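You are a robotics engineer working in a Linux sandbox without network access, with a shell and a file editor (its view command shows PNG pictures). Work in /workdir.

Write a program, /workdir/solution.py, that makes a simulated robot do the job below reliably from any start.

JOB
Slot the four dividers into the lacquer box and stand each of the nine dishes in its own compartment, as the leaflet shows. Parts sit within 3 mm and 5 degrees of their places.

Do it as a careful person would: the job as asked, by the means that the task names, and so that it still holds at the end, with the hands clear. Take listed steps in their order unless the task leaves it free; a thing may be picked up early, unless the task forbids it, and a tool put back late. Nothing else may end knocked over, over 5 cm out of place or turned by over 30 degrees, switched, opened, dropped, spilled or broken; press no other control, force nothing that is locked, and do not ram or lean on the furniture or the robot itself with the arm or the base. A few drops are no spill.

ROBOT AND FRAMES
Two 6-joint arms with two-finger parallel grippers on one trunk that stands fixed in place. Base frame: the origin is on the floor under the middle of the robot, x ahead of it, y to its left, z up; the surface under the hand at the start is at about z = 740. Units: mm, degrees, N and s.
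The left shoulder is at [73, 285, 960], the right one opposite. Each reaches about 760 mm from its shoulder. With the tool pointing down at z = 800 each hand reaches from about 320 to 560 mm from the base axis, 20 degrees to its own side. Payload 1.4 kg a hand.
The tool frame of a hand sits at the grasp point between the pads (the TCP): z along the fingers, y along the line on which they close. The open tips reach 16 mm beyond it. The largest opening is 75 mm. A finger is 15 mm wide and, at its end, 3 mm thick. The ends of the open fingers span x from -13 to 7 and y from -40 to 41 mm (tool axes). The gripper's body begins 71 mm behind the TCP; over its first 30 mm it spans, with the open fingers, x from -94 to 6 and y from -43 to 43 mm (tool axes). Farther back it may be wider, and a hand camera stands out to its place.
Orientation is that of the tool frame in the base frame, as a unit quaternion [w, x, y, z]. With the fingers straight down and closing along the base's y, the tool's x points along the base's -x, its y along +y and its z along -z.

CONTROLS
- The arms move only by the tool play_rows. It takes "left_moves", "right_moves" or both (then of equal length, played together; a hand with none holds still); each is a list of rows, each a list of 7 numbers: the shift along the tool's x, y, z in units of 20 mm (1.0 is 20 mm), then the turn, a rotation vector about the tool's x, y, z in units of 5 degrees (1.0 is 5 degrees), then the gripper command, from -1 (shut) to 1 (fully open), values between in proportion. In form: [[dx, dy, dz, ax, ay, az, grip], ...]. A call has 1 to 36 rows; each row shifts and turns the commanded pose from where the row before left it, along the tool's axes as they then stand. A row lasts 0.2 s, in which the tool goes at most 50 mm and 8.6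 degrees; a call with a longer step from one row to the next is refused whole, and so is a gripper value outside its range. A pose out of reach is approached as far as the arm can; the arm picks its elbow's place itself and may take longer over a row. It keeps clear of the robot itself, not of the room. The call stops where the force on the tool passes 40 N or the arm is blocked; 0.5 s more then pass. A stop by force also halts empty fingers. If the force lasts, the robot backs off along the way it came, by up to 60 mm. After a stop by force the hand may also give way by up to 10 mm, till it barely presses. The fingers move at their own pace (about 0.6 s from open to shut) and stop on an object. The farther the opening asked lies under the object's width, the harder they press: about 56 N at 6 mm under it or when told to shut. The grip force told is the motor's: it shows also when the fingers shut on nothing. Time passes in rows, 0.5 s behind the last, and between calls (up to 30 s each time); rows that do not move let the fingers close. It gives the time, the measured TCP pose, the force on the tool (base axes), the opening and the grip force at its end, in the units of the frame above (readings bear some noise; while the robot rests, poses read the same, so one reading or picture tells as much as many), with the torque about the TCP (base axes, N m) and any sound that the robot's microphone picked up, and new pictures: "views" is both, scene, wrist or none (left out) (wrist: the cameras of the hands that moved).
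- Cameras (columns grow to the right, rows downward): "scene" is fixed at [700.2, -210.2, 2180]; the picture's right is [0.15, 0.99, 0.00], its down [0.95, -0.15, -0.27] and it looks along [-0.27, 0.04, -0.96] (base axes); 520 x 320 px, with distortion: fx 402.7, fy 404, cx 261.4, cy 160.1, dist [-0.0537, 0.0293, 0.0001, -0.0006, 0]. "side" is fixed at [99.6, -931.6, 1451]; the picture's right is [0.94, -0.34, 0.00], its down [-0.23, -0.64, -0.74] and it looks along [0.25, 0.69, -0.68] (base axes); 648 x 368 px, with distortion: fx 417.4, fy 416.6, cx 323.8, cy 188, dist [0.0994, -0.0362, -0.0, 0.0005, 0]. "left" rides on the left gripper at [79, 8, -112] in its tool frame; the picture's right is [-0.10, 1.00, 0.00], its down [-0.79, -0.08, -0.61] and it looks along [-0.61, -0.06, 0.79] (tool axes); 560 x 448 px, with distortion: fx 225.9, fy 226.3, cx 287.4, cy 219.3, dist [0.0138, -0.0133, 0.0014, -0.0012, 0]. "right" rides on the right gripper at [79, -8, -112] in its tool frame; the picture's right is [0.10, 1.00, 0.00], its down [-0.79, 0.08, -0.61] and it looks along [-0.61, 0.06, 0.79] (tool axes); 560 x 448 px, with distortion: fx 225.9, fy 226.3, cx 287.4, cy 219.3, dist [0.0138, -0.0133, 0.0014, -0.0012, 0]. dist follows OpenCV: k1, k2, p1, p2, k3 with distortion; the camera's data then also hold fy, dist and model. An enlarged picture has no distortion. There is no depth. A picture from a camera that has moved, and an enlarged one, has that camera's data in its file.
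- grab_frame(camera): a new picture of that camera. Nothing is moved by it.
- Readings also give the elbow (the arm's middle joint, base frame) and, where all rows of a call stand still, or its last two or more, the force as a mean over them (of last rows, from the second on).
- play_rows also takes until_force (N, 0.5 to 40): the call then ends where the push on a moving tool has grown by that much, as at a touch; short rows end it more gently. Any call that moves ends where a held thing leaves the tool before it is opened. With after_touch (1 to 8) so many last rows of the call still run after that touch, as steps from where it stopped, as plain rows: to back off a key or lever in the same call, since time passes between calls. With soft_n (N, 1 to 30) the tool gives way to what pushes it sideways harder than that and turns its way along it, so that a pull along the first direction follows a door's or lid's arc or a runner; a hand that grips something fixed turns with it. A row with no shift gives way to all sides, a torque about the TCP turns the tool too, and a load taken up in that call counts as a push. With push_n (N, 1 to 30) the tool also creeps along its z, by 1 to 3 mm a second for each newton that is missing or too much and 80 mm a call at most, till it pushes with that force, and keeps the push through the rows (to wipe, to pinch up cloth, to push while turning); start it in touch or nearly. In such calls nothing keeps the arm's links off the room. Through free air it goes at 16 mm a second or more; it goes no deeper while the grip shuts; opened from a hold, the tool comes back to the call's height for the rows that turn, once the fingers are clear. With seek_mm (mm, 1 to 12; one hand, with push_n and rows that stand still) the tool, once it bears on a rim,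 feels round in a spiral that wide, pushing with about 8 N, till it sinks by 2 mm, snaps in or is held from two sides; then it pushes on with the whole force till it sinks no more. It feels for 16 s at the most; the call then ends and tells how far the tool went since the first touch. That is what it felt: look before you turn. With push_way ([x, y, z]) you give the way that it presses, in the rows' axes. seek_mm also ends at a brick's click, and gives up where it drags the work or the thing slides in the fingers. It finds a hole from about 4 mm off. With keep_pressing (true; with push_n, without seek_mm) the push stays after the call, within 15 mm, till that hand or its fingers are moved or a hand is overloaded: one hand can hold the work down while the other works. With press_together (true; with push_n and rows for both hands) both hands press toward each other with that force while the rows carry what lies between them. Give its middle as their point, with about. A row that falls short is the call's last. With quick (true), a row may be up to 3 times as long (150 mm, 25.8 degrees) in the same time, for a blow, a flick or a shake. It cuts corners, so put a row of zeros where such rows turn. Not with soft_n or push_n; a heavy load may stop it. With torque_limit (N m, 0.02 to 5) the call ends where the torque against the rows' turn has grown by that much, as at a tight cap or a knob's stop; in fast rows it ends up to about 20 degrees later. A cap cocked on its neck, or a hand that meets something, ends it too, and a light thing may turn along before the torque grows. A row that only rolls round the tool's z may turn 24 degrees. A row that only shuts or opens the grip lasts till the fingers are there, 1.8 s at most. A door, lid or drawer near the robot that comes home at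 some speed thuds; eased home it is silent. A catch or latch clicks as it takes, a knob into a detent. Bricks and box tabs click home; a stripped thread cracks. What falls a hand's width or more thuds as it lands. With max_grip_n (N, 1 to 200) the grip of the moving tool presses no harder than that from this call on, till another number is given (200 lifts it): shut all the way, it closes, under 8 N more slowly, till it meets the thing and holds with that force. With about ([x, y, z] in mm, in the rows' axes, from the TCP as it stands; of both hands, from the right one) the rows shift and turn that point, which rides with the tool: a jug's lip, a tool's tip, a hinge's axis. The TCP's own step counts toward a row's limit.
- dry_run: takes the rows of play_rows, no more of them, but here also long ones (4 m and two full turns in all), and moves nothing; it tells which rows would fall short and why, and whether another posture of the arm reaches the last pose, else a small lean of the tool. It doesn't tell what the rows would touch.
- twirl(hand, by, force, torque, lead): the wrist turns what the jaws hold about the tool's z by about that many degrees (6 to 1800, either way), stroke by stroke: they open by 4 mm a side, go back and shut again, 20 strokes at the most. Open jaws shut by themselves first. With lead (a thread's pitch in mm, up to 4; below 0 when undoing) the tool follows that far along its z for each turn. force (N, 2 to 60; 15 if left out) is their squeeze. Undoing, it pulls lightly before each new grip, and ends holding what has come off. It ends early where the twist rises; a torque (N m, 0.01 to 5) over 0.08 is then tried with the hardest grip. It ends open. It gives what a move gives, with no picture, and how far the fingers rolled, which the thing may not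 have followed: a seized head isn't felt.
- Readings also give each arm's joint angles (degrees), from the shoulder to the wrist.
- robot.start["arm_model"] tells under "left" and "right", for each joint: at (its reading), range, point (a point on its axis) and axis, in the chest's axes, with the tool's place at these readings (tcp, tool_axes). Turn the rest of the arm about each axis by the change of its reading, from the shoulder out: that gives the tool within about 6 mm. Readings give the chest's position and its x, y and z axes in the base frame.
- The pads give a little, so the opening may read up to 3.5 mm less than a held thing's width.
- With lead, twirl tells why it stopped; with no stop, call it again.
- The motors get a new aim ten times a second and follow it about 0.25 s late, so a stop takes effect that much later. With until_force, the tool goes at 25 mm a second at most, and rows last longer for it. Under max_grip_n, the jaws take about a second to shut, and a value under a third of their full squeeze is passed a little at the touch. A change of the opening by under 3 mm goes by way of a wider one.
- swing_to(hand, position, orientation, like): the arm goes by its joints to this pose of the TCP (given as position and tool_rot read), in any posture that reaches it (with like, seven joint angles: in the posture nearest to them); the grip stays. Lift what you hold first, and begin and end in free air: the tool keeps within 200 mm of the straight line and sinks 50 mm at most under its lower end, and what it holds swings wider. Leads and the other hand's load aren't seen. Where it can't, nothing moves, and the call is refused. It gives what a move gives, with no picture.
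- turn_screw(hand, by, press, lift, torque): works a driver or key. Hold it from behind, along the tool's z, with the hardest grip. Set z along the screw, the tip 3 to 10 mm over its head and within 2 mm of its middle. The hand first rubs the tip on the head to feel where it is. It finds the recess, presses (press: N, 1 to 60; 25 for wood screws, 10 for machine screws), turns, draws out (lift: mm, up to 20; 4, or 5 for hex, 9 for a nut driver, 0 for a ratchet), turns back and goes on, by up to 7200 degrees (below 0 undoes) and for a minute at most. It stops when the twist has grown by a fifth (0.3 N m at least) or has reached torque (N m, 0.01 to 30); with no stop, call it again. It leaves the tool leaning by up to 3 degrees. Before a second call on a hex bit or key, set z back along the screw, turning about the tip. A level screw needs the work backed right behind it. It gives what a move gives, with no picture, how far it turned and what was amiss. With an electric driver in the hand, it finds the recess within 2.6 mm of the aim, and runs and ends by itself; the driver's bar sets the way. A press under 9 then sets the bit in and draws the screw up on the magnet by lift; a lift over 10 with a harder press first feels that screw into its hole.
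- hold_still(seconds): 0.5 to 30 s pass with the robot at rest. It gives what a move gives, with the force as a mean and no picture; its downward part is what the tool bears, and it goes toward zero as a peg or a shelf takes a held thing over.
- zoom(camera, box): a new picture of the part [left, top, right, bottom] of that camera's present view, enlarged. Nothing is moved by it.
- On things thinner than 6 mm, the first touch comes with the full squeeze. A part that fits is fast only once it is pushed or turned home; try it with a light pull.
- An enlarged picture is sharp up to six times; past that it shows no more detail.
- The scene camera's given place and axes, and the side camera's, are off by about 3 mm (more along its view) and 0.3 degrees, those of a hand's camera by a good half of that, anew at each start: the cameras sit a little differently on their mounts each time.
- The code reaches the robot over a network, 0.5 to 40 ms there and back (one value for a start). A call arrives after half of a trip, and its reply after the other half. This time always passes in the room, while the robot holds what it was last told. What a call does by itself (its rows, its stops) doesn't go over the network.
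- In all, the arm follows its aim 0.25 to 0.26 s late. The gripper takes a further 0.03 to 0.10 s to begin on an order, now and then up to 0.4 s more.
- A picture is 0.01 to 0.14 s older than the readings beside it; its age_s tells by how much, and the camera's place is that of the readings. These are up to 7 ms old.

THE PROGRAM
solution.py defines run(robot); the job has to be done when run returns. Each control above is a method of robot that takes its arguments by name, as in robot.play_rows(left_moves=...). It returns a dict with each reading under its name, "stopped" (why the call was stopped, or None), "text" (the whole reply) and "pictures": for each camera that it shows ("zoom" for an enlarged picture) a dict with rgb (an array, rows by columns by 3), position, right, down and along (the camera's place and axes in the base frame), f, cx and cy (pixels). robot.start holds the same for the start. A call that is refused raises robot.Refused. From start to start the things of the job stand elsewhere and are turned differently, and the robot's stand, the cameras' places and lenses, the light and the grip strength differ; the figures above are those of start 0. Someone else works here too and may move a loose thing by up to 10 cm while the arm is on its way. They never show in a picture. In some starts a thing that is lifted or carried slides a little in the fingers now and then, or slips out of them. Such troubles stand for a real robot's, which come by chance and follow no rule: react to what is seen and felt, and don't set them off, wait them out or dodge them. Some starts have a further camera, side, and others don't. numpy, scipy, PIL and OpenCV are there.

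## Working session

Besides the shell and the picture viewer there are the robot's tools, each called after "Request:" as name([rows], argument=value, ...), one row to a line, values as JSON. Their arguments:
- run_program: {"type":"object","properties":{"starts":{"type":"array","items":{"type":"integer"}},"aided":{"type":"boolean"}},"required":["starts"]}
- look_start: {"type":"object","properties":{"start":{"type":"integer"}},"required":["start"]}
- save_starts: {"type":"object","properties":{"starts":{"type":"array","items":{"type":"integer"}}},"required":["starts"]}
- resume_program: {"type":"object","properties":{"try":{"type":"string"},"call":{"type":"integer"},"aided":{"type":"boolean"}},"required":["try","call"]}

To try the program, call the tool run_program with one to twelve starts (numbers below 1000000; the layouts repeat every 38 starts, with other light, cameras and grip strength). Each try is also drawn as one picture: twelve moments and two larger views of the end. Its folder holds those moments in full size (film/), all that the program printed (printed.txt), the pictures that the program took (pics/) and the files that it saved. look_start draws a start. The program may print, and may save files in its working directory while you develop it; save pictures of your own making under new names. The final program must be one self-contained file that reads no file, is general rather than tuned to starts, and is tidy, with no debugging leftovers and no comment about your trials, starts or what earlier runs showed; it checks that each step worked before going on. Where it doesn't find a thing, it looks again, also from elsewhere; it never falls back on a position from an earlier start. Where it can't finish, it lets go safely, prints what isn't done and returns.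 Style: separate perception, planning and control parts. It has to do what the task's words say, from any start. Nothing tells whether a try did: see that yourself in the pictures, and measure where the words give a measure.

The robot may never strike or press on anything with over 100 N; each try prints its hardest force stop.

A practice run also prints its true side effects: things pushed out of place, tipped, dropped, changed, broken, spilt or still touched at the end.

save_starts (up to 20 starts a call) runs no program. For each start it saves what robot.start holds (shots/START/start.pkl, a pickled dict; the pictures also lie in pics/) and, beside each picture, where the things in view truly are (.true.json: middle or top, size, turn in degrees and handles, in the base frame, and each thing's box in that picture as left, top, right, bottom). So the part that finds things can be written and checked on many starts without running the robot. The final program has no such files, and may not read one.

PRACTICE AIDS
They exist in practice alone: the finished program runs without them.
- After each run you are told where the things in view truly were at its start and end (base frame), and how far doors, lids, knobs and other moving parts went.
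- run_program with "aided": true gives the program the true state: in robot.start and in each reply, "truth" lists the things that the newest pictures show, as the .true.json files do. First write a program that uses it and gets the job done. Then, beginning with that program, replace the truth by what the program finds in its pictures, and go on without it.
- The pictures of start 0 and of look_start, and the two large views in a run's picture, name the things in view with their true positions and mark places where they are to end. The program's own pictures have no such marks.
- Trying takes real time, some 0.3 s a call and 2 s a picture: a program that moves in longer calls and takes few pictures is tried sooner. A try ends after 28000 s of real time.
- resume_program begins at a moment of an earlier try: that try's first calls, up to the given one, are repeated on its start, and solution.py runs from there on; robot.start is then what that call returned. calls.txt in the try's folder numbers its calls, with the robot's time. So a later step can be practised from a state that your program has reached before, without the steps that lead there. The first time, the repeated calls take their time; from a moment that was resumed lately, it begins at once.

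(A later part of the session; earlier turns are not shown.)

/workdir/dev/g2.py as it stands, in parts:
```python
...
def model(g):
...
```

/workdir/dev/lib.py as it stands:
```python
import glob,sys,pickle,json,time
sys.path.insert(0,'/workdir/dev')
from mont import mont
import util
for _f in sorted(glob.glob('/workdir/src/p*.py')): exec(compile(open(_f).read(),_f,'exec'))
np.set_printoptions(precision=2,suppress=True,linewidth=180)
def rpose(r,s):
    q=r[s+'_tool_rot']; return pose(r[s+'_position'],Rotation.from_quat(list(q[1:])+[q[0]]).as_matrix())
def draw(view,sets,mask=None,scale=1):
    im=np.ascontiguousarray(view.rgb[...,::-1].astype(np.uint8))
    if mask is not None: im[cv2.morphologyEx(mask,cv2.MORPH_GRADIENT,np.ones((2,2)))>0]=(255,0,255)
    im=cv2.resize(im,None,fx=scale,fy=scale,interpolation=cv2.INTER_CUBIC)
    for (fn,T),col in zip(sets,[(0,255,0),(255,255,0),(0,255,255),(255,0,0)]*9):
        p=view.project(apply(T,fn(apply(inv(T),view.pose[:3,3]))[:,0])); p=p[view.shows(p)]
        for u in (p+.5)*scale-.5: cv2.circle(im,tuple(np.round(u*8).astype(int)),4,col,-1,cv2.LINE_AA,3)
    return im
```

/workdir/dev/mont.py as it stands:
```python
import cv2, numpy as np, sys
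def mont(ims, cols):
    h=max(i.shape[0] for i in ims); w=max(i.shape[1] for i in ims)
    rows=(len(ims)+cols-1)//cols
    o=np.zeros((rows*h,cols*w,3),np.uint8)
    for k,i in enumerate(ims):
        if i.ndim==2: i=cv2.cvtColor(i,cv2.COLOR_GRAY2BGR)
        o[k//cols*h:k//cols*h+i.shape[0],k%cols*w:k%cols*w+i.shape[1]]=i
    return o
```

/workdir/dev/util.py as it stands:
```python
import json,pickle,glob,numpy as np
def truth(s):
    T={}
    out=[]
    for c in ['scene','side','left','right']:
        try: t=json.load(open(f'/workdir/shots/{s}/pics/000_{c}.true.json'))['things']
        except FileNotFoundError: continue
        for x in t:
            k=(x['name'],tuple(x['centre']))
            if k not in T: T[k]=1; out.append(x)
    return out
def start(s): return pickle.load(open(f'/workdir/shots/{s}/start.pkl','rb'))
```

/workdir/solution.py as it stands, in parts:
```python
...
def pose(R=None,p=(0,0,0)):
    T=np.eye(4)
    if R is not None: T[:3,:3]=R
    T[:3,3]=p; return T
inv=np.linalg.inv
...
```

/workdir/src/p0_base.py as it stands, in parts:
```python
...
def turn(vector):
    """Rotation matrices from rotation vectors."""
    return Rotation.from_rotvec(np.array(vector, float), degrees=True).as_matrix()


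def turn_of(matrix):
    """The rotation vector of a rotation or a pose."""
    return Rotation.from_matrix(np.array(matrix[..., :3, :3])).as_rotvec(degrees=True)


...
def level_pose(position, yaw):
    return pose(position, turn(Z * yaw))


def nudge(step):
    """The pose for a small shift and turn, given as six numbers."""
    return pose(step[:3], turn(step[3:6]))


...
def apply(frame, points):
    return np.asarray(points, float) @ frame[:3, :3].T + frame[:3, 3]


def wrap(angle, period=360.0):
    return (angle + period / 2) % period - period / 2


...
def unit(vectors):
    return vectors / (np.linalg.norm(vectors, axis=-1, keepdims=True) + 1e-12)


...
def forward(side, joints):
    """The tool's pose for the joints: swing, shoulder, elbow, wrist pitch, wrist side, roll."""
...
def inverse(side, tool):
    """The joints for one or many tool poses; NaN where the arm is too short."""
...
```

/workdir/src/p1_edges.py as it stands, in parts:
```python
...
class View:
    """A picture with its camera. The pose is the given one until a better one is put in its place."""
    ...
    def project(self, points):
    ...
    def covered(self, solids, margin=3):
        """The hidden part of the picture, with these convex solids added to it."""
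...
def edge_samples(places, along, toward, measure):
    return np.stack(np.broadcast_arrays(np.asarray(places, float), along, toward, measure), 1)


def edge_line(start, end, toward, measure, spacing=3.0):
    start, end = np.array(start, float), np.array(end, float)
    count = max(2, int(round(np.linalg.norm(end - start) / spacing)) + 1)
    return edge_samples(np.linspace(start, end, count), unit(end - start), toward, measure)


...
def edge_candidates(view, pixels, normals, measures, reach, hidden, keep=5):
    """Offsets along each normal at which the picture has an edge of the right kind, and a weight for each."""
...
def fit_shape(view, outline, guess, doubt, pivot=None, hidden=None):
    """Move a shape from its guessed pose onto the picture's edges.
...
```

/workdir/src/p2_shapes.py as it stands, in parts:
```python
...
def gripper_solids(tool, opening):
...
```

View /workdir/dev/a.png

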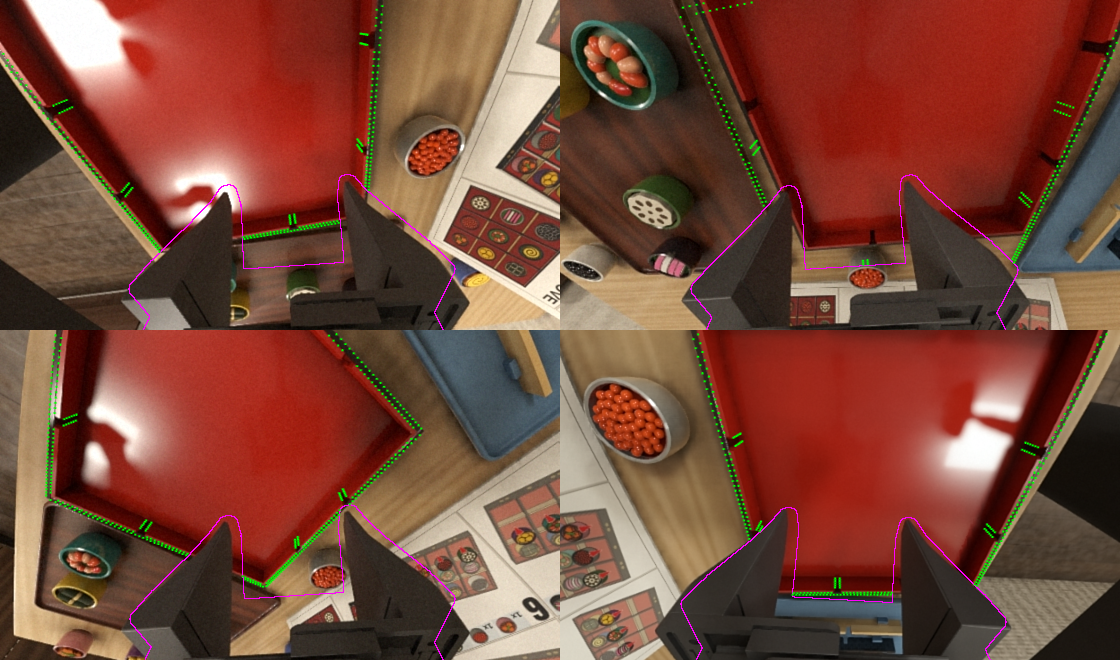

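```bash
cd /workdir; grep left runs/006_start3/printed.txt | cut -c1-170 | sed -n 8,24p; sed -n 8,30p runs/006_start3/calls.txt | tr '\n' ';'; python3 -c "
import pickle
log=pickle.load(open('/workdir/runs/006_start3/log.pkl','rb'))
print([l['r']['pictures'][l['side']]['age_s'] for l in log if l['tag'][0]=='p'])"
```

```text
p-40,0,100,-90,0 left [ 0.5 -1.4 -5.2] [ 0.73  0.89 -0.16] [47.5, 50.9, 0.0, 64.8, 65.4, 89.9, -42.6] [2.2, -2.7, -0.8]
STOP None ['left hand out of reach, approached as far as the arm can: row 4 (row 4: joint 4 at its end (1 is at the shoulder); short by 4.0 mm and 0.0 degrees)']
p40,0,100,-90,0 left [0. 0. 0.] [0. 0. 0.] [41.6, 74.5, 0.0, 15.8, 88.0, 89.9, -48.9] [-1.7, 0.0, 1.7]
p0,40,100,0,0 left [ -3.5   4.8 -15.4] [ 1.72  1.95 -0.57] [32.9, 54.3, 0.0, 61.1, 67.2, 90.4, 32.3] [2.5, -2.3, -0.1]
p0,-40,100,0,0 left [ -6.1  11.6 -21.6] [ 2.52  2.64 -0.23] [39.9, 78.1, 0.0, 16.2, 89.4, 90.2, 39.7] [1.5, -1.5, -1.3]
p0,0,100,-45,30 left [-10.2  10.9 -22.5] [2.95 2.86 0.24] [40.6, 33.6, 0.0, 100.4, 20.0, 90.8, -4.4] [-0.7, 1.0, -2.8]
p80,-80,100,-45,45 left [ -4.2   8.6 -11.9] [1.85 1.63 0.32] [41.2, 46.1, 0.0, 83.0, 8.3, 90.6, -3.9] [-2.5, 2.4, 0.1]
p-80,80,120,-45,0 left [-1.4  2.3 -7.9] [ 1.52  0.98 -0.18] [39.4, 33.2, 0.0, 91.6, 57.0, 90.6, -5.8] [2.1, -1.4, -0.2]
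p-80,-80,120,-45,0 left [ 3.3  4.4 -0.8] [ 0.12 -0.3  -0.28] [52.8, 65.1, 0.0, 32.1, 82.7, 90.3, 7.5] [0.6, -1.1, 1.7]
STOP None ['left hand out of reach, approached as far as the arm can: row 8 (row 8: joint 4 at its end (1 is at the shoulder); short by 12.0 mm and 0.0 degrees)']
p80,80,120,-45,0 left [0. 0. 0.] [0. 0. 0.] [34.2, 72.9, 0.0, 19.9, 90.2, 90.7, -10.7] [1.6, -0.5, 0.1]
p0,0,130,45,0 left [ 2.6  0.3 -1.8] [-0.72 -0.67 -0.18] [34.4, 48.3, 0.0, 61.6, 69.1, 89.7, 79.3] [2.4, -2.5, -1.2]
STOP None ['left hand out of reach, approached as far as the arm can: row 7 (row 7: joint 4 at its end (1 is at the shoulder); short by 9.0 mm and 6.0 degrees)']
p0,0,200,0,0 left [0. 0. 0.] [0. 0. 0.] [35.5, 55.1, 0.0, 35.5, 87.2, 89.7, 47.8] [-5.2, 4.1, -2.7]
tray left [ 1.9 -4.6  0.2] [ 0.34 -0.11 -0.46] [2.7, 43.0, 0.0, 54.4, 82.4, 90.4, 2.2] [-4.2, 0.1, -2.6]
tray left [ 3.1 -0.8  1.5] [ 0.   -0.57 -1.15] [12.3, 40.9, 0.0, 83.1, 55.4, 90.2, 11.2] [0.2, -0.4, 0.5]
tray left [-0.2 -0.6 -2.5] [ 0.19  0.59 -0.34] [23.5, 45.0, 0.0, 72.4, 63.2, 90.0, -56.9] [-1.6, 1.5, -0.5]
8 12.3 s play_rows;9 13.1 s play_rows;10 14.0 s play_rows;11 17.7 s play_rows;12 19.1 s play_rows;13 19.1 s zoom;14 19.1 s zoom;15 23.3 s play_rows;16 23.3 s zoom;17 23.3 s zoom;18 25.1 s play_rows;19 27.8 s play_rows;20 29.8 s play_rows;21 32.7 s play_rows;22 35.0 s play_rows;23 37.2 s play_rows;24 41.3 s play_rows;25 43.2 s play_rows;26 46.6 s play_rows;27 48.7 s play_rows;28 52.4 s play_rows;29 55.0 s play_rows;30 60.9 s play_rows;[0.051, 0.052, 0.03, 0.044, 0.024, 0.044, 0.04, 0.037, 0.043, 0.03, 0.038, 0.022, 0.049, 0.055, 0.039, 0.049, 0.05, 0.043, 0.048, 0.04, 0.055, 0.032, 0.048, 0.026, 0.044, 0.052, 0.045, 0.036]
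```

```bash
cd /workdir
cat > dev/t2.py <<'E'
from lib import *
ZS=np.array([13,6,-2,-10,-20,-30,-40.])
XI=np.interp(-ZS,-FINGER[:,0],FINGER[:,1])
def outline(par):
    di,t=par[:7],par[7:]
    E=[]
    for s in(-1,1):
        I=np.c_[XI,s*(37.5+di),ZS];O=np.c_[ZS*0+6.5,s*(37.5+t),ZS]
        for P in(I[:6],O):
            E+=[edge_line(a,b,Y,ANY_CHANGE,abs(np.linalg.norm(a-b))/5.0)[:-1] for a,b in zip(P,P[1:])]
    return np.concatenate(E)
par=np.r_[np.zeros(7),np.interp(-ZS,-FINGER[:,0],FINGER[:,2])]
V=[]
M={}
for side in('left','right'):
    ms=[]
    for s in range(38):
        d=util.start(s); v=View(d['pictures'][side]); ms.append(inv(rpose(d,side))@v.pose); V.append((s,side,v))
    M[side]=pose(np.mean([m[:3,3] for m in ms],0),turn(np.mean([turn_of(m) for m in ms],0))); print(M[side][:3,3],turn_of(M[side]))
for s,side,v in V: v.pose=M[side]
for it in range(5):
    E=outline(par); F=[fit_shape(v,lambda e:E,np.eye(4),[2,2,2,.2,.2,.2],v.pose) for s,side,v in V]
    C=np.array([(inv(f.pose)@v.pose)[:3,3]-v.pose[:3,3] for f,(s,side,v) in zip(F,V)])
    print(C[:38].mean(0),C[38:].mean(0),C[:38].std(0),C[38:].std(0),np.percentile([f.share for f in F],[0,10,50]))
    obs=[]
    for f,(s,side,v) in zip(F,V):
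        px=v.project(apply(f.pose,E[:,0])); n=unit(v.project(apply(f.pose,E[:,0]+.1*E[:,1]))-px)[:,::-1]*[1,-1]
        o,w=edge_candidates(v,px,n,E[:,3],5 if it<2 else 2,None); obs.append((px+o[:,:1]*n,n,w[:,0]>.6))
    def res(p):
        P=outline(p[:14])[:,0]; d=p[14:].reshape(-1,3)
        return np.r_[np.concatenate([(((v.project(apply(f.pose,P+dd))-q)*n).sum(1))[ok] for f,(s,side,v),(q,n,ok),dd in zip(F,V,obs,d)]),(p[:14]-par)*.1,np.tile((C-d).mean(0),3000)]
    r=least_squares(res,np.r_[par,np.zeros(76*3)],loss='soft_l1',f_scale=.5,max_nfev=4); par=r.x[:14]; print(par,np.median(abs(r.fun[:-9014])))
print(XI)
cv2.imwrite('/workdir/dev/a.png',mont([draw(V[i][2],[(lambda e:E,F[i].pose)],scale=2)[320:640,200:960] for i in(3,41,np.argmin([f.share for f in F]),50)],2))
E
time python3 dev/t2.py
```

```text
[  78.93    7.6  -112.76] [-28.47 -31.36  91.77]
[  78.94   -7.83 -112.36] [-30.58 -27.71  81.1 ]
[-0.95  0.11  4.14] [-0.69  0.08  3.25] [1.26 1.12 1.58] [1.42 1.05 1.36] [0.65 0.72 0.76]
[-0.09 -0.06  0.45  3.58  3.22 -0.01 -0.    3.73  5.05  6.23  7.91 12.25 16.36 20.53] 0.28675610248817573
[0.34 0.21 3.03] [ 0.58 -0.06  2.52] [1.33 1.12 1.68] [1.51 1.06 1.45] [0.79 0.82 0.85]
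[ 0.07  0.21  0.66  1.86  3.05  0.17 -0.    3.65  4.96  6.29  7.92 12.17 16.3  20.48] 0.18330712619935988
[0.08 0.06 3.23] [0.41 0.04 2.58] [1.36 1.11 1.71] [1.55 1.03 1.4 ] [0.86 0.9  0.92]
[ 0.6   0.65  1.21  2.02  3.91  2.84 -0.    2.84  4.19  5.65  6.63 10.56 14.79 18.87] 0.18691683451814267
[-0.04 -0.02  0.15] [ 0.21  0.11 -0.47] [1.37 1.09 1.78] [1.58 1.02 1.44] [0.87 0.92 0.94]
[ 0.57  0.61  1.17  2.11  3.38  4.7  -0.    2.77  4.1   5.57  6.88 10.48 14.77 18.87] 0.18502633412500744
[-0.17 -0.11  0.44] [ 0.1   0.17 -0.21] [1.35 1.1  1.74] [1.56 1.01 1.44] [0.88 0.91 0.95]
[ 0.56  0.61  1.17  2.13  3.32  6.25 -0.    2.8   4.13  5.61  6.9  10.52 14.81 18.9 ] 0.18392231143490861
[ -9.  -16.  -24.3 -33.5 -45.  -65.  -85. ]
real	0m38.142s
user	0m41.144s
sys	0m1.682s
```

View /workdir/dev/a.png

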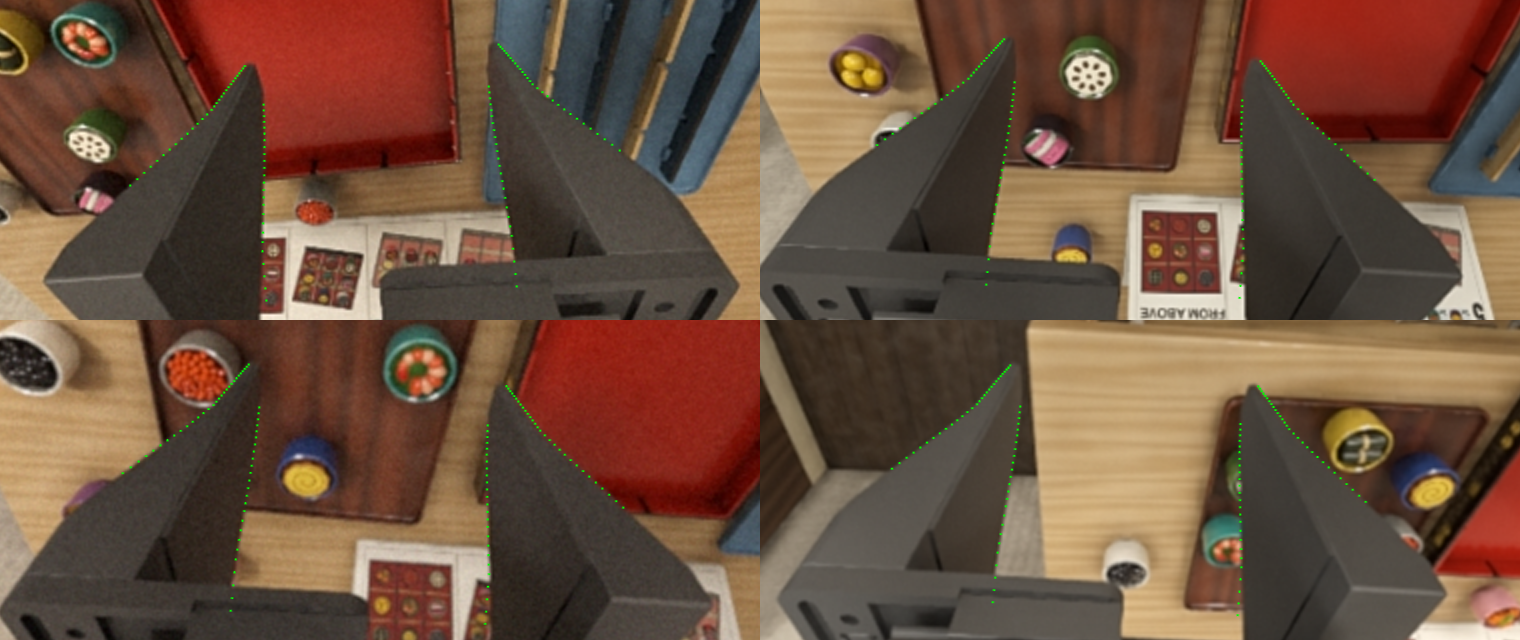

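```bash
cd /workdir; cat >> src/p2_shapes.py <<'E'
def finger_outline(opening):
    """The fingers' silhouette as the hand's own camera sees it, in the tool's frame."""
    inner = [(-9, 0.56, 13), (-16, 0.61, 6), (-24.3, 1.17, -2), (-33.5, 2.13, -10), (-45, 3.32, -20)]
    outer = [(FINGER_FRONT, y, z) for y, z in
             ((2.8, 13), (4.13, 6), (5.61, -2), (6.9, -10), (10.52, -20), (14.81, -30), (18.9, -40))]
    chains = [(np.array(chain) + Y * opening / 2) * (1, side, 1) for side in (-1, 1) for chain in (inner, outer)]
    return np.concatenate([edge_samples(np.linspace(a, b, 5, endpoint=False), unit(b - a), Y, ANY_CHANGE)
                           for chain in chains for a, b in zip(chain, chain[1:])])


E
cat > src/p5_arm.py <<'E'
# ======================================================================================================
# Control: one arm
# ======================================================================================================

class Trouble(Exception):
    """A step did not work out."""


def twist(start, end):
    """The shift and the turn, in base axes, that lead from one pose to another."""
    return np.concatenate([end[:3, 3] - start[:3, 3], turn_of(end[:3, :3] @ start[:3, :3].T)])


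def joint_jacobian(place, joints):
    here = place(joints)
    return np.stack([twist(here, place(joints + 0.01 * axis)) for axis in np.eye(6)], 1) / 0.01


class ArmModel:
    """Where the tool truly is at given joint readings: joint offsets, and small shifts of root and tool."""

    DOUBT = np.array([2.0] * 6 + [10.0] * 3 + [1.5] * 3 + [0.3] * 3)
    NOISE = np.array([1.0] * 3 + [0.25] * 3)

    def __init__(self, side):
        self.side, self.errors, self.sightings = side, np.zeros(len(self.DOUBT)), []

    def tool(self, joints, errors=None):
        errors = self.errors if errors is None else errors
        return pose(errors[6:9]) @ forward(self.side, joints + errors[:6]) @ nudge(errors[9:])

    def joints(self, tool):
        return inverse(self.side, pose(-self.errors[6:9]) @ tool @ inv(nudge(self.errors[9:]))) - self.errors[:6]

    def learn(self, joints, tool):
        def misfit(errors):
            return np.concatenate([twist(self.tool(at, errors), seen) / self.NOISE for at, seen in self.sightings]
                                  + [errors / self.DOUBT])

        self.sightings.append((joints, tool))
        self.errors = least_squares(misfit, self.errors, loss="soft_l1", f_scale=2.0, max_nfev=8).x


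class Arm:
    """Moves one arm by its joints, leaning on each by its friction, and takes its hand's pictures."""

    FRICTION = np.array([0.33, 0.72, 0.45, 0.42, 0.45, 0.55])    # how far a moving joint trails its command
    ROUGHNESS = np.array([1.0, 2.0, 4.0, 0.7, 0.7, 0.3])         # how much a small step of each is shunned

    def __init__(self, robot, side):
        self.robot, self.side, self.model = robot, side, ArmModel(side)
        self.opening, self.mount = FULL_OPENING, None
        self.droop, self.leaning = np.array([0, -0.05, -0.2, 0, 0, 0]), np.zeros(6)
        self._read(robot.start)
        self.aim, self.command = self.joints, forward(side, self.joints)

    def _read(self, reply):
        """Keep a reply's readings. The joints are sharpened with the pose that is read beside them."""
        sign = -1 if self.side == "left" else 1
        told = np.delete(reply[f"{self.side}_joint angles"], 2)
        joints = (told - [0, 0, 0, 0, 90, 0]) * [sign, 1, 1, 1, -sign, -sign]
        rotation = Rotation.from_quat(np.roll(reply[f"{self.side}_tool_rot"], -1)).as_matrix()
        weights = 0.04 / np.array([0.2] * 3 + [0.08] * 3)
        jacobian = joint_jacobian(lambda at: forward(self.side, at), joints) * weights[:, None]
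        misfit = twist(forward(self.side, joints), pose(reply[f"{self.side}_position"], rotation)) * weights
        self.joints = joints + np.linalg.solve(jacobian.T @ jacobian + np.eye(6), jacobian.T @ misfit)
        self.width, self.force = reply[f"{self.side}_gripper_width"], np.array(reply[f"{self.side}_wrist_force"])

    @property
    def tool(self):
        return self.model.tool(self.joints)

    def swing(self, joints):
        """Go through free air to a posture. This also fixes the commanded pose, from which all rows count."""
        goal = forward(self.side, joints)
        self._read(self.robot.swing_to(hand=self.side, position=goal[:3, 3].tolist(),
                                       orientation=np.roll(Rotation.from_matrix(goal[:3, :3]).as_quat(), 1).tolist()))
        self.aim, self.command, self.leaning = np.array(joints, float), goal, np.zeros(6)

    def _rows_to(self, joints):
        goal = forward(self.side, np.clip(joints, JOINT_MIN + [1, 1, 4, 0.3, 1, 0.3], JOINT_MAX - 0.3))
        step = inv(self.command) @ goal
        count = int(max(np.linalg.norm(step[:3, 3]) / 48, np.linalg.norm(turn_of(step)) / 8.2)) + 1
        spin, grip = turn_of(step) / count, float(np.clip(2 * self.opening / FULL_OPENING - 1, -1, 1))
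        self.command = goal
        return [(turn(-spin * k) @ step[:3, 3] / count / 20).tolist() + (spin / 5).tolist() + [grip]
                for k in range(count)]

    def _play(self, rows, **options):
        for first in range(0, len(rows), 36):
            reply = self.robot.play_rows(**{f"{self.side}_moves": rows[first:first + 36]}, **options)
            self._read(reply)
            short = [text for name, text in reply.items() if name.startswith(f"{self.side} hand out of reach")]
            if reply["stopped"] or short:
                self.aim, self.command, self.leaning = self.joints, forward(self.side, self.joints), np.zeros(6)
                raise Trouble(f"the {self.side} arm was stopped: {reply['stopped'] or short[0]}")

    def follow(self, path, relax=1.0):
        """Pass through postures, one a row, then wait and take the lean off the joints so that they stay."""
        rows = []
        for joints in path:
            self.leaning = np.clip(self.leaning + (joints - self.aim) / 0.08, -1, 1)
            self.aim = joints
            rows += self._rows_to(joints + self.droop + self.leaning * self.FRICTION)
        for share in (1.0, 1.0, 1.0 - relax):
            self.leaning = self.leaning * share
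            rows += self._rows_to(self.aim + self.droop + self.leaning * self.FRICTION)
        self._play(rows)

    def grip(self, opening, force=200.0):
        self.opening = opening
        still = self.aim + self.droop
        self._play(self._rows_to(still) + self._rows_to(still) + self._rows_to(still), max_grip_n=force)

    def look(self):
        """A picture from the hand's camera, placed by the arm's model, with the gripper blanked out."""
        view = View(self.robot.grab_frame(camera=self.side)["pictures"][self.side])
        if self.mount is not None:
            view.pose = self.tool @ self.mount
            view.hidden = view.covered(gripper_solids(self.tool, self.width))
        return view


E
cat > dev/exp.py <<'E'
import pickle
np.set_printoptions(precision=2,suppress=True,linewidth=180)
def hp(p,yaw=0,lean=0): return pose(p,turn(Z*yaw)@turn(-Y*lean)@TOOL_DOWN)
def run(robot):
    b=[t for t in robot.start['truth'] if t['name']=='lacquer box'][0]; B=level_pose(b['centre'][:2]+[740],wrap(b['yaw'],90)); c=B[:3,3]
    arms=[Arm(robot,s) for s in('left','right')]; log=[]; rng=np.random.default_rng(1)
    park={'left':np.array([95,-25,125,80,0,0.]),'right':np.array([-100,-10,115,75,0,0.])}
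    def jgo(A,q,**k):
        n=int(np.abs(q-A.aim).max()/4)+2; t=np.linspace(0,1,n+3)[1:]; t=t*t*(3-2*t)
        A.follow([A.aim+(q-A.aim)*u for u in t],**k)
    for A in arms: A.swing(A.joints+[0,-2,0,0,0,0]); jgo(A,park[A.side])
    for A,sg in zip(arms,(-1,1)):
        first=True
        for (x,y,z,yaw,lean) in [(-20,0,170,20,10),(20,0,150,80,10),(30,0,130,-20,15),(0,0,100,35,0),(20,30,100,90,0),(0,0,80,0,0),(70,70,80,40,40),(70,-70,90,30,20),(-20,70,90,40,0),(60,0,80,30,0),(60,0,80,30,5),(60,0,80,30,10),(60,0,80,30,15),(60,0,80,30,20),(110,80,90,40,35),(110,80,90,40,40),(110,80,90,40,45),(110,80,90,40,50),(-55,-20,70,0,0)]:
            q=A.model.joints(hp(c+[x,sg*y,z],sg*yaw,lean))
            if not(np.all(q<JOINT_MAX-2) and q[2]>20): continue
            jgo(A,q); v=A.look()
            if first:
                f=fit_shape(v,lambda e:finger_outline(75),A.tool,[2,2,2,.2,.2,.2],v.pose); A.mount=inv(f.pose)@v.pose; print('mount',A.mount[:3,3],f.share); v=A.look()
            f=fit_shape(v,box_outline,B,[8,8,8,3,3,3] if first else [4,4,4,1.2,1.2,1.2],A.tool); first=False
            T=B@inv(f.pose)@A.tool; print(A.side,(x,y,z,yaw,lean),round(q[2]),'err',q-A.joints,'model',twist(A.tool,T),round(f.share,2))
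            log.append(('cal',A.side,q,A.joints,T,f.share))
            if f.share>.7 and q[2]>32: A.model.learn(A.joints,T)
        print(A.model.errors)
        q0=A.joints.copy()
        for relax in (1,0):
            for i in range(14):
                q=q0+rng.normal(size=6)*[.25,.3,.4,.4,.5,.6]; A.aim=A.joints; qb=A.joints
                A.follow([(q+A.aim)/2,q],relax=relax)
                v=A.look(); f=fit_shape(v,box_outline,B,[2,2,2,.6,.6,.6],A.tool); T=B@inv(f.pose)@A.tool
                log.append(('fine',A.side,relax,qb,q,A.joints,A.model.joints(T),f.share))
        if A.side=='right':
            for name,T0,d in [('a',hp([300,-150,775]),-X),('b',hp([300,-150,840]),-X),('c',hp([300,-250,760],90),-X),('c2',hp([300,-250,800],90),-X),('d',hp([100,-80,1000],60),-Z),('e',hp([300,-350,760],-90),-X),('f',hp([300,-268,760],0,-25),-X),('g',hp([130,-620,760],-90),Y)]:
                out=None
                for k in range(0,200,3):
                    D=inv(A.command)@T0; D2=T0[:3,:3].T@d*k
                    r=robot.dry_run(right_moves=[[*(D[:3,3]/20),*(turn_of(D)/5),1],[*(D2/20),0,0,0,1]])
                    if 'would fall' in r['text']: print(name,T0[:3,3]+d*k,inverse('right',pose(d*k)@T0),r['text'][:150]); break
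        jgo(A,A.model.joints(hp([330,-sg*250,930]))); jgo(A,park[A.side])
    pickle.dump(log,open('log.pkl','wb'))
    print('.'*3000)
E
sed -i "s/    print('.'\*3000)/    print(' '*3000)/" dev/exp.py; cat src/p*.py dev/exp.py > solution.py
```

```text
(no output)
```

Request:
run_program(starts=[3,7], aided=true)

```text
start 3: the program ran to its end; ended at 258 s after 453 calls; force stops 0; side effects: none; picture: runs/009_start3/film.png
truly, at the start (base frame, mm): lacquer box middle [415.0, 1.0, 755.0], turned -87.0 degrees; plain divider middle [465.0, 310.0, 755.0], turned 0.0 degrees; black divider middle [465.0, 360.0, 755.0], turned 0.0 degrees; plain divider middle [465.0, 210.0, 755.0], turned 0.0 degrees; black divider middle [465.0, 260.0, 755.0], turned 0.0 degrees; black bean dish middle [563.0, -436.0, 760.0], turned 100.0 degrees; egg roll dish middle [732.0, -266.0, 760.0], turned -129.0 degrees; kelp roll dish middle [348.0, -274.0, 764.0], turned -16.0 degrees; fish cake dish middle [553.0, -290.0, 764.0], turned -40.0 degrees; prawn dish middle [348.0, -192.0, 764.0], turned 58.0 degrees; chestnut dish middle [476.0, -448.0, 760.0], turned 53.0 degrees; lotus root dish middle [463.0, -248.0, 764.0], turned -166.0 degrees; salmon roe dish middle [595.0, -40.0, 760.0], turned 117.0 degrees; carrot dish middle [363.0, -480.0, 760.0], turned 106.0 degrees; serving tray middle [448.0, -274.0, 746.0], turned -90.0 degrees; divider tray middle [465.0, 285.0, 746.0], turned -90.0 degrees
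truly, at the end (base frame, mm): lacquer box middle [415.0, 1.0, 755.0], turned -87.0 degrees; plain divider middle [465.0, 310.0, 755.0], turned 0.0 degrees; black divider middle [465.0, 360.0, 755.0], turned 0.0 degrees; plain divider middle [465.0, 210.0, 755.0], turned 0.0 degrees; black divider middle [465.0, 260.0, 755.0], turned 0.0 degrees; black bean dish middle [563.0, -436.0, 760.0], turned 100.0 degrees; egg roll dish middle [732.0, -266.0, 760.0], turned -129.0 degrees; kelp roll dish middle [348.0, -274.0, 764.0], turned -16.0 degrees; fish cake dish middle [553.0, -290.0, 764.0], turned -40.0 degrees; prawn dish middle [348.0, -192.0, 764.0], turned 58.0 degrees; chestnut dish middle [476.0, -448.0, 760.0], turned 53.0 degrees; lotus root dish middle [463.0, -248.0, 764.0], turned -166.0 degrees; salmon roe dish middle [595.0, -40.0, 760.0], turned 117.0 degrees; carrot dish middle [363.0, -480.0, 760.0], turned 106.0 degrees

start 7: the program ran to its end; ended at 252 s after 448 calls; force stops 0; side effects: none; picture: runs/009_start7/film.png
truly, at the start (base frame, mm): lacquer box middle [416.0, 3.0, 755.0], turned -88.0 degrees; plain divider middle [454.0, 321.0, 755.0], turned 0.0 degrees; black divider middle [454.0, 371.0, 755.0], turned 0.0 degrees; plain divider middle [455.0, 221.0, 755.0], turned 0.0 degrees; black divider middle [454.0, 271.0, 755.0], turned 0.0 degrees; black bean dish middle [452.0, -322.0, 764.0], turned 3.0 degrees; egg roll dish middle [787.0, -362.0, 760.0], turned -42.0 degrees; kelp roll dish middle [391.0, -210.0, 764.0], turned 16.0 degrees; fish cake dish middle [551.0, -350.0, 764.0], turned 88.0 degrees; prawn dish middle [593.0, -108.0, 760.0], turned -22.0 degrees; chestnut dish middle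 [565.0, -275.0, 764.0], turned 95.0 degrees; lotus root dish middle [374.0, -306.0, 764.0], turned -126.0 degrees; salmon roe dish middle [460.0, -473.0, 760.0], turned 70.0 degrees; carrot dish middle [329.0, -463.0, 760.0], turned 112.0 degrees; divider tray middle [454.0, 296.0, 746.0], turned -90.0 degrees; serving tray middle [465.0, -275.0, 746.0], turned -90.0 degrees
truly, at the end (base frame, mm): lacquer box middle [416.0, 3.0, 755.0], turned -88.0 degrees; plain divider middle [454.0, 321.0, 755.0], turned 0.0 degrees; black divider middle [454.0, 371.0, 755.0], turned 0.0 degrees; plain divider middle [455.0, 221.0, 755.0], turned 0.0 degrees; black divider middle [454.0, 271.0, 755.0], turned 0.0 degrees; black bean dish middle [452.0, -322.0, 764.0], turned 3.0 degrees; egg roll dish middle [787.0, -362.0, 760.0], turned -42.0 degrees; kelp roll dish middle [391.0, -210.0, 764.0], turned 16.0 degrees; fish cake dish middle [551.0, -350.0, 764.0], turned 88.0 degrees; prawn dish middle [593.0, -108.0, 760.0], turned -22.0 degrees; chestnut dish middle [565.0, -275.0, 764.0], turned 95.0 degrees; lotus root dish middle [374.0, -306.0, 764.0], turned -126.0 degrees; salmon roe dish middle [460.0, -473.0, 760.0], turned 70.0 degrees; carrot dish middle [329.0, -463.0, 760.0], turned 112.0 degrees
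```

```bash
cd /workdir && ls -la . src dev runs && wc -l src/*.py && cat src/p0_base.py
```

```text
.:
total 60
drwxr-xr-x  8 agent agent  4096 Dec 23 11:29 .
drwxr-xr-x 22 root  root   4096 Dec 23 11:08 ..
drwxr-xr-x  2 agent agent  4096 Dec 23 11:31 dev
drwxr-xr-x  2 agent agent  4096 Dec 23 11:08 pics
drwxr-xr-x 11 agent agent  4096 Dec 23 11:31 runs
drwxr-xr-x 40 agent agent  4096 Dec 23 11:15 shots
-rw-r--r--  1 agent agent 26329 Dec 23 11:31 solution.py
drwxr-xr-x  2 agent agent  4096 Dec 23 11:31 src
drwxr-xr-x  3 agent agent  4096 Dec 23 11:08 start0

dev:
total 14168
drwxr-xr-x 2 agent agent    4096 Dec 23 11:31 .
drwxr-xr-x 8 agent agent    4096 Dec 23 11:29 ..
-rw-r--r-- 1 agent agent 1227386 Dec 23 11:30 a.png
-rw-r--r-- 1 agent agent 2470700 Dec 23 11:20 b.png
-rw-r--r-- 1 agent agent    1767 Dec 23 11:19 base0.py
-rw-r--r-- 1 agent agent    3091 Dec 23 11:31 exp.py
-rw-r--r-- 1 agent agent     493 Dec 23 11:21 g1.py
-rw-r--r-- 1 agent agent    4460 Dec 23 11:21 g2.py
-rw-r--r-- 1 agent agent    1679 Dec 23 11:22 g3.py
-rw-r--r-- 1 agent agent    1323 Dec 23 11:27 g4.py
-rw-r--r-- 1 agent agent     723 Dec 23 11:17 k.py
-rw-r--r-- 1 agent agent    1060 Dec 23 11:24 kin0.py
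-rw-r--r-- 1 agent agent     946 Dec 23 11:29 lib.py
-rw-r--r-- 1 agent agent 3300143 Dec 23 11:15 m0.png
-rw-r--r-- 1 agent agent 3468183 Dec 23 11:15 m12.png
-rw-r--r-- 1 agent agent 3370932 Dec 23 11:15 m24.png
-rw-r--r-- 1 agent agent  575176 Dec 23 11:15 m36.png
-rw-r--r-- 1 agent agent     369 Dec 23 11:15 mont.py
-rw-r--r-- 1 agent agent   11109 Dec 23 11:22 poses3.pkl
-rw-r--r-- 1 agent agent     626 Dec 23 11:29 t1.py
-rw-r--r-- 1 agent agent    1963 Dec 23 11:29 t2.py
-rw-r--r-- 1 agent agent     452 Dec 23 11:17 util.py
-rw-r--r-- 1 agent agent     930 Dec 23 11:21 view0.py

runs:
total 44
drwxr-xr-x 11 agent agent 4096 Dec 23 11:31 .
drwxr-xr-x  8 agent agent 4096 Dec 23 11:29 ..
drwxr-xr-x  4 agent agent 4096 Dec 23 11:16 003_start2
drwxr-xr-x  3 agent agent 4096 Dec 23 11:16 004_start2
drwxr-xr-x  4 agent agent 4096 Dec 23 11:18 005_start2
drwxr-xr-x  4 agent agent 4096 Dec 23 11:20 006_start3
drwxr-xr-x  4 agent agent 4096 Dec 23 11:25 007_start3
drwxr-xr-x  4 agent agent 4096 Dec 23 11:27 008_start0
drwxr-xr-x  4 agent agent 4096 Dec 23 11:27 008_start15
drwxr-xr-x  4 agent agent 4096 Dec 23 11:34 009_start3
drwxr-xr-x  4 agent agent 4096 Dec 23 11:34 009_start7

src:
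total 40
drwxr-xr-x 2 agent agent 4096 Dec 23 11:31 .
drwxr-xr-x 8 agent agent 4096 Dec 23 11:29 ..
-rw-r--r-- 1 agent agent 5266 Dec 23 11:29 p0_base.py
-rw-r--r-- 1 agent agent 8746 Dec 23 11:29 p1_edges.py
-rw-r--r-- 1 agent agent 3006 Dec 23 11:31 p2_shapes.py
-rw-r--r-- 1 agent agent 6220 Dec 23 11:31 p5_arm.py
  132 src/p0_base.py
  162 src/p1_edges.py
   54 src/p2_shapes.py
  123 src/p5_arm.py
  471 total
"""Fill the New Year box: four dividers into their slots, then nine dishes into their compartments.

The fixed camera gives the layout of the table. The hand cameras give the true pose of the hand, the box and
the held part, by fitting the known shapes to edges in the picture, and every fine move is closed over them.
Lengths are in mm, angles in degrees, poses are 4 x 4 matrices.
"""
import base64
from dataclasses import dataclass

import cv2
import numpy as np
from scipy.optimize import least_squares, linear_sum_assignment
from scipy.spatial.transform import Rotation

# ======================================================================================================
# The parts, the robot and plain geometry
# ======================================================================================================

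TABLE_Z = 740.0

# The box's frame lies in the middle of its underside, with x toward the back row.
BOX_OUTER, BOX_INNER, BOX_LINER = 122.55, 119.2, 115.7
BOX_TOP, BOX_FLOOR = 30.0, 4.0
SLOT_AT, SLOT_HALF = 39.5, 2.8

# A divider's frame lies in the middle of its lower edge, with x along it.
BAR_HALF, BAR_SIDE, BAR_TOP = 118.5, 2.5, 23.0
NOTCH_MOUTH = 4.9

# A dish's frame lies in the middle of its foot.
DISH_RADIUS, DISH_BORE, DISH_RIM, DISH_TOP = 25.5, 22.5, 35.0, 40.0

# The arm: first axis, shoulder offset, upper arm, forearm (with its crank), wrist link and wrist centre to TCP.
ARM_ROOT = {"left": np.array([60.0, 300.0, 960.0]), "right": np.array([60.0, -300.0, 960.0])}
SHOULDER, UPPER_ARM, FOREARM, CRANK, WRIST = 20.0, 264.0, 252.24, 13.76, 74.0
WRIST_TO_TCP = np.array([44.0, 0.0, 166.33])
JOINT_MIN = np.array([-148.0, -88.0, CRANK, -88.0, -88.0, -118.0])
JOINT_MAX = np.array([148.0, 118.0, 175.0, 88.0, 88.0, 118.0])
TOOL_DOWN = np.diag([-1.0, 1.0, -1.0])
FULL_OPENING = 75.0

# A finger in sections, from its tip up: z, least x and thickness. Its edge toward the camera is straight.
FINGER = np.array([[16, -6, 3], [0, -22, 6], [-20, -45, 12], [-45, -95, 21], [-57, -95, 24]], float)
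FINGER_FRONT = 6.5

X, Y, Z = np.eye(3)
inv = np.linalg.inv


def turn(vector):
    """Rotation matrices from rotation vectors."""
    return Rotation.from_rotvec(np.array(vector, float), degrees=True).as_matrix()


def turn_of(matrix):
    """The rotation vector of a rotation or a pose."""
    return Rotation.from_matrix(np.array(matrix[..., :3, :3])).as_rotvec(degrees=True)


def pose(position=(0, 0, 0), rotation=np.eye(3)):
    position = np.asarray(position, float)
    result = np.zeros(np.broadcast_shapes(position.shape[:-1], rotation.shape[:-2]) + (4, 4))
    result[..., :3, :3], result[..., :3, 3], result[..., 3, 3] = rotation, position, 1.0
    return result


def level_pose(position, yaw):
    return pose(position, turn(Z * yaw))


def nudge(step):
    """The pose for a small shift and turn, given as six numbers."""
    return pose(step[:3], turn(step[3:6]))


def raised(frame, height):
    return pose(Z * height) @ frame


def apply(frame, points):
    return np.asarray(points, float) @ frame[:3, :3].T + frame[:3, 3]


def wrap(angle, period=360.0):
    return (angle + period / 2) % period - period / 2


def yaw_of(frame):
    return np.degrees(np.arctan2(frame[..., 1, 0], frame[..., 0, 0]))


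def tilt_of(frame):
    return np.degrees(np.arccos(np.clip(frame[2, 2], -1, 1)))


def unit(vectors):
    return vectors / (np.linalg.norm(vectors, axis=-1, keepdims=True) + 1e-12)


def circle(count):
    angles = np.arange(count) * 2 * np.pi / count
    return np.stack([np.cos(angles), np.sin(angles), 0 * angles], -1)


def forward(side, joints):
    """The tool's pose for the joints: swing, shoulder, elbow, wrist pitch, wrist side, roll."""
    swing, shoulder, elbow, pitch, sideways, roll = joints
    links = np.radians([shoulder, shoulder + elbow - CRANK, shoulder + elbow + pitch])
    lengths = np.array([UPPER_ARM, FOREARM, WRIST])
    plane, nod, tip, spin = turn([Z * swing, Y * (shoulder + elbow + pitch - 180), X * sideways, Z * roll])
    wrist = ARM_ROOT[side] + plane @ [SHOULDER + lengths @ np.sin(links), 0, lengths @ np.cos(links)]
    rotation = plane @ nod @ tip @ spin @ TOOL_DOWN
    return pose(wrist + rotation @ WRIST_TO_TCP, rotation)


def inverse(side, tool):
    """The joints for one or many tool poses; NaN where the arm is too short."""
    wrist = tool[..., :3, 3] - tool[..., :3, :3] @ WRIST_TO_TCP - ARM_ROOT[side]
    swing = np.arctan2(wrist[..., 1], wrist[..., 0])
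    hand = turn(-np.degrees(swing)[..., None] * Z) @ tool[..., :3, :3] @ TOOL_DOWN
    nod = np.arctan2(hand[..., 0, 2], hand[..., 2, 2])
    sideways = -np.arcsin(np.clip(hand[..., 1, 2], -1, 1))
    roll = np.arctan2(hand[..., 1, 0], hand[..., 1, 1])
    out = np.hypot(wrist[..., 0], wrist[..., 1]) - SHOULDER + WRIST * np.sin(nod)
    up = wrist[..., 2] + WRIST * np.cos(nod)
    cosine = (out ** 2 + up ** 2 - UPPER_ARM ** 2 - FOREARM ** 2) / (2 * UPPER_ARM * FOREARM)
    bend = np.arccos(np.where(np.abs(cosine) <= 1, cosine, np.nan))
    shoulder = np.arctan2(out, up) - np.arctan2(FOREARM * np.sin(bend), UPPER_ARM + FOREARM * np.cos(bend))
    elbow = bend + np.radians(CRANK)
    return np.degrees(np.stack([swing, shoulder, elbow, nod - shoulder - elbow + np.pi, sideways, roll], -1))
```

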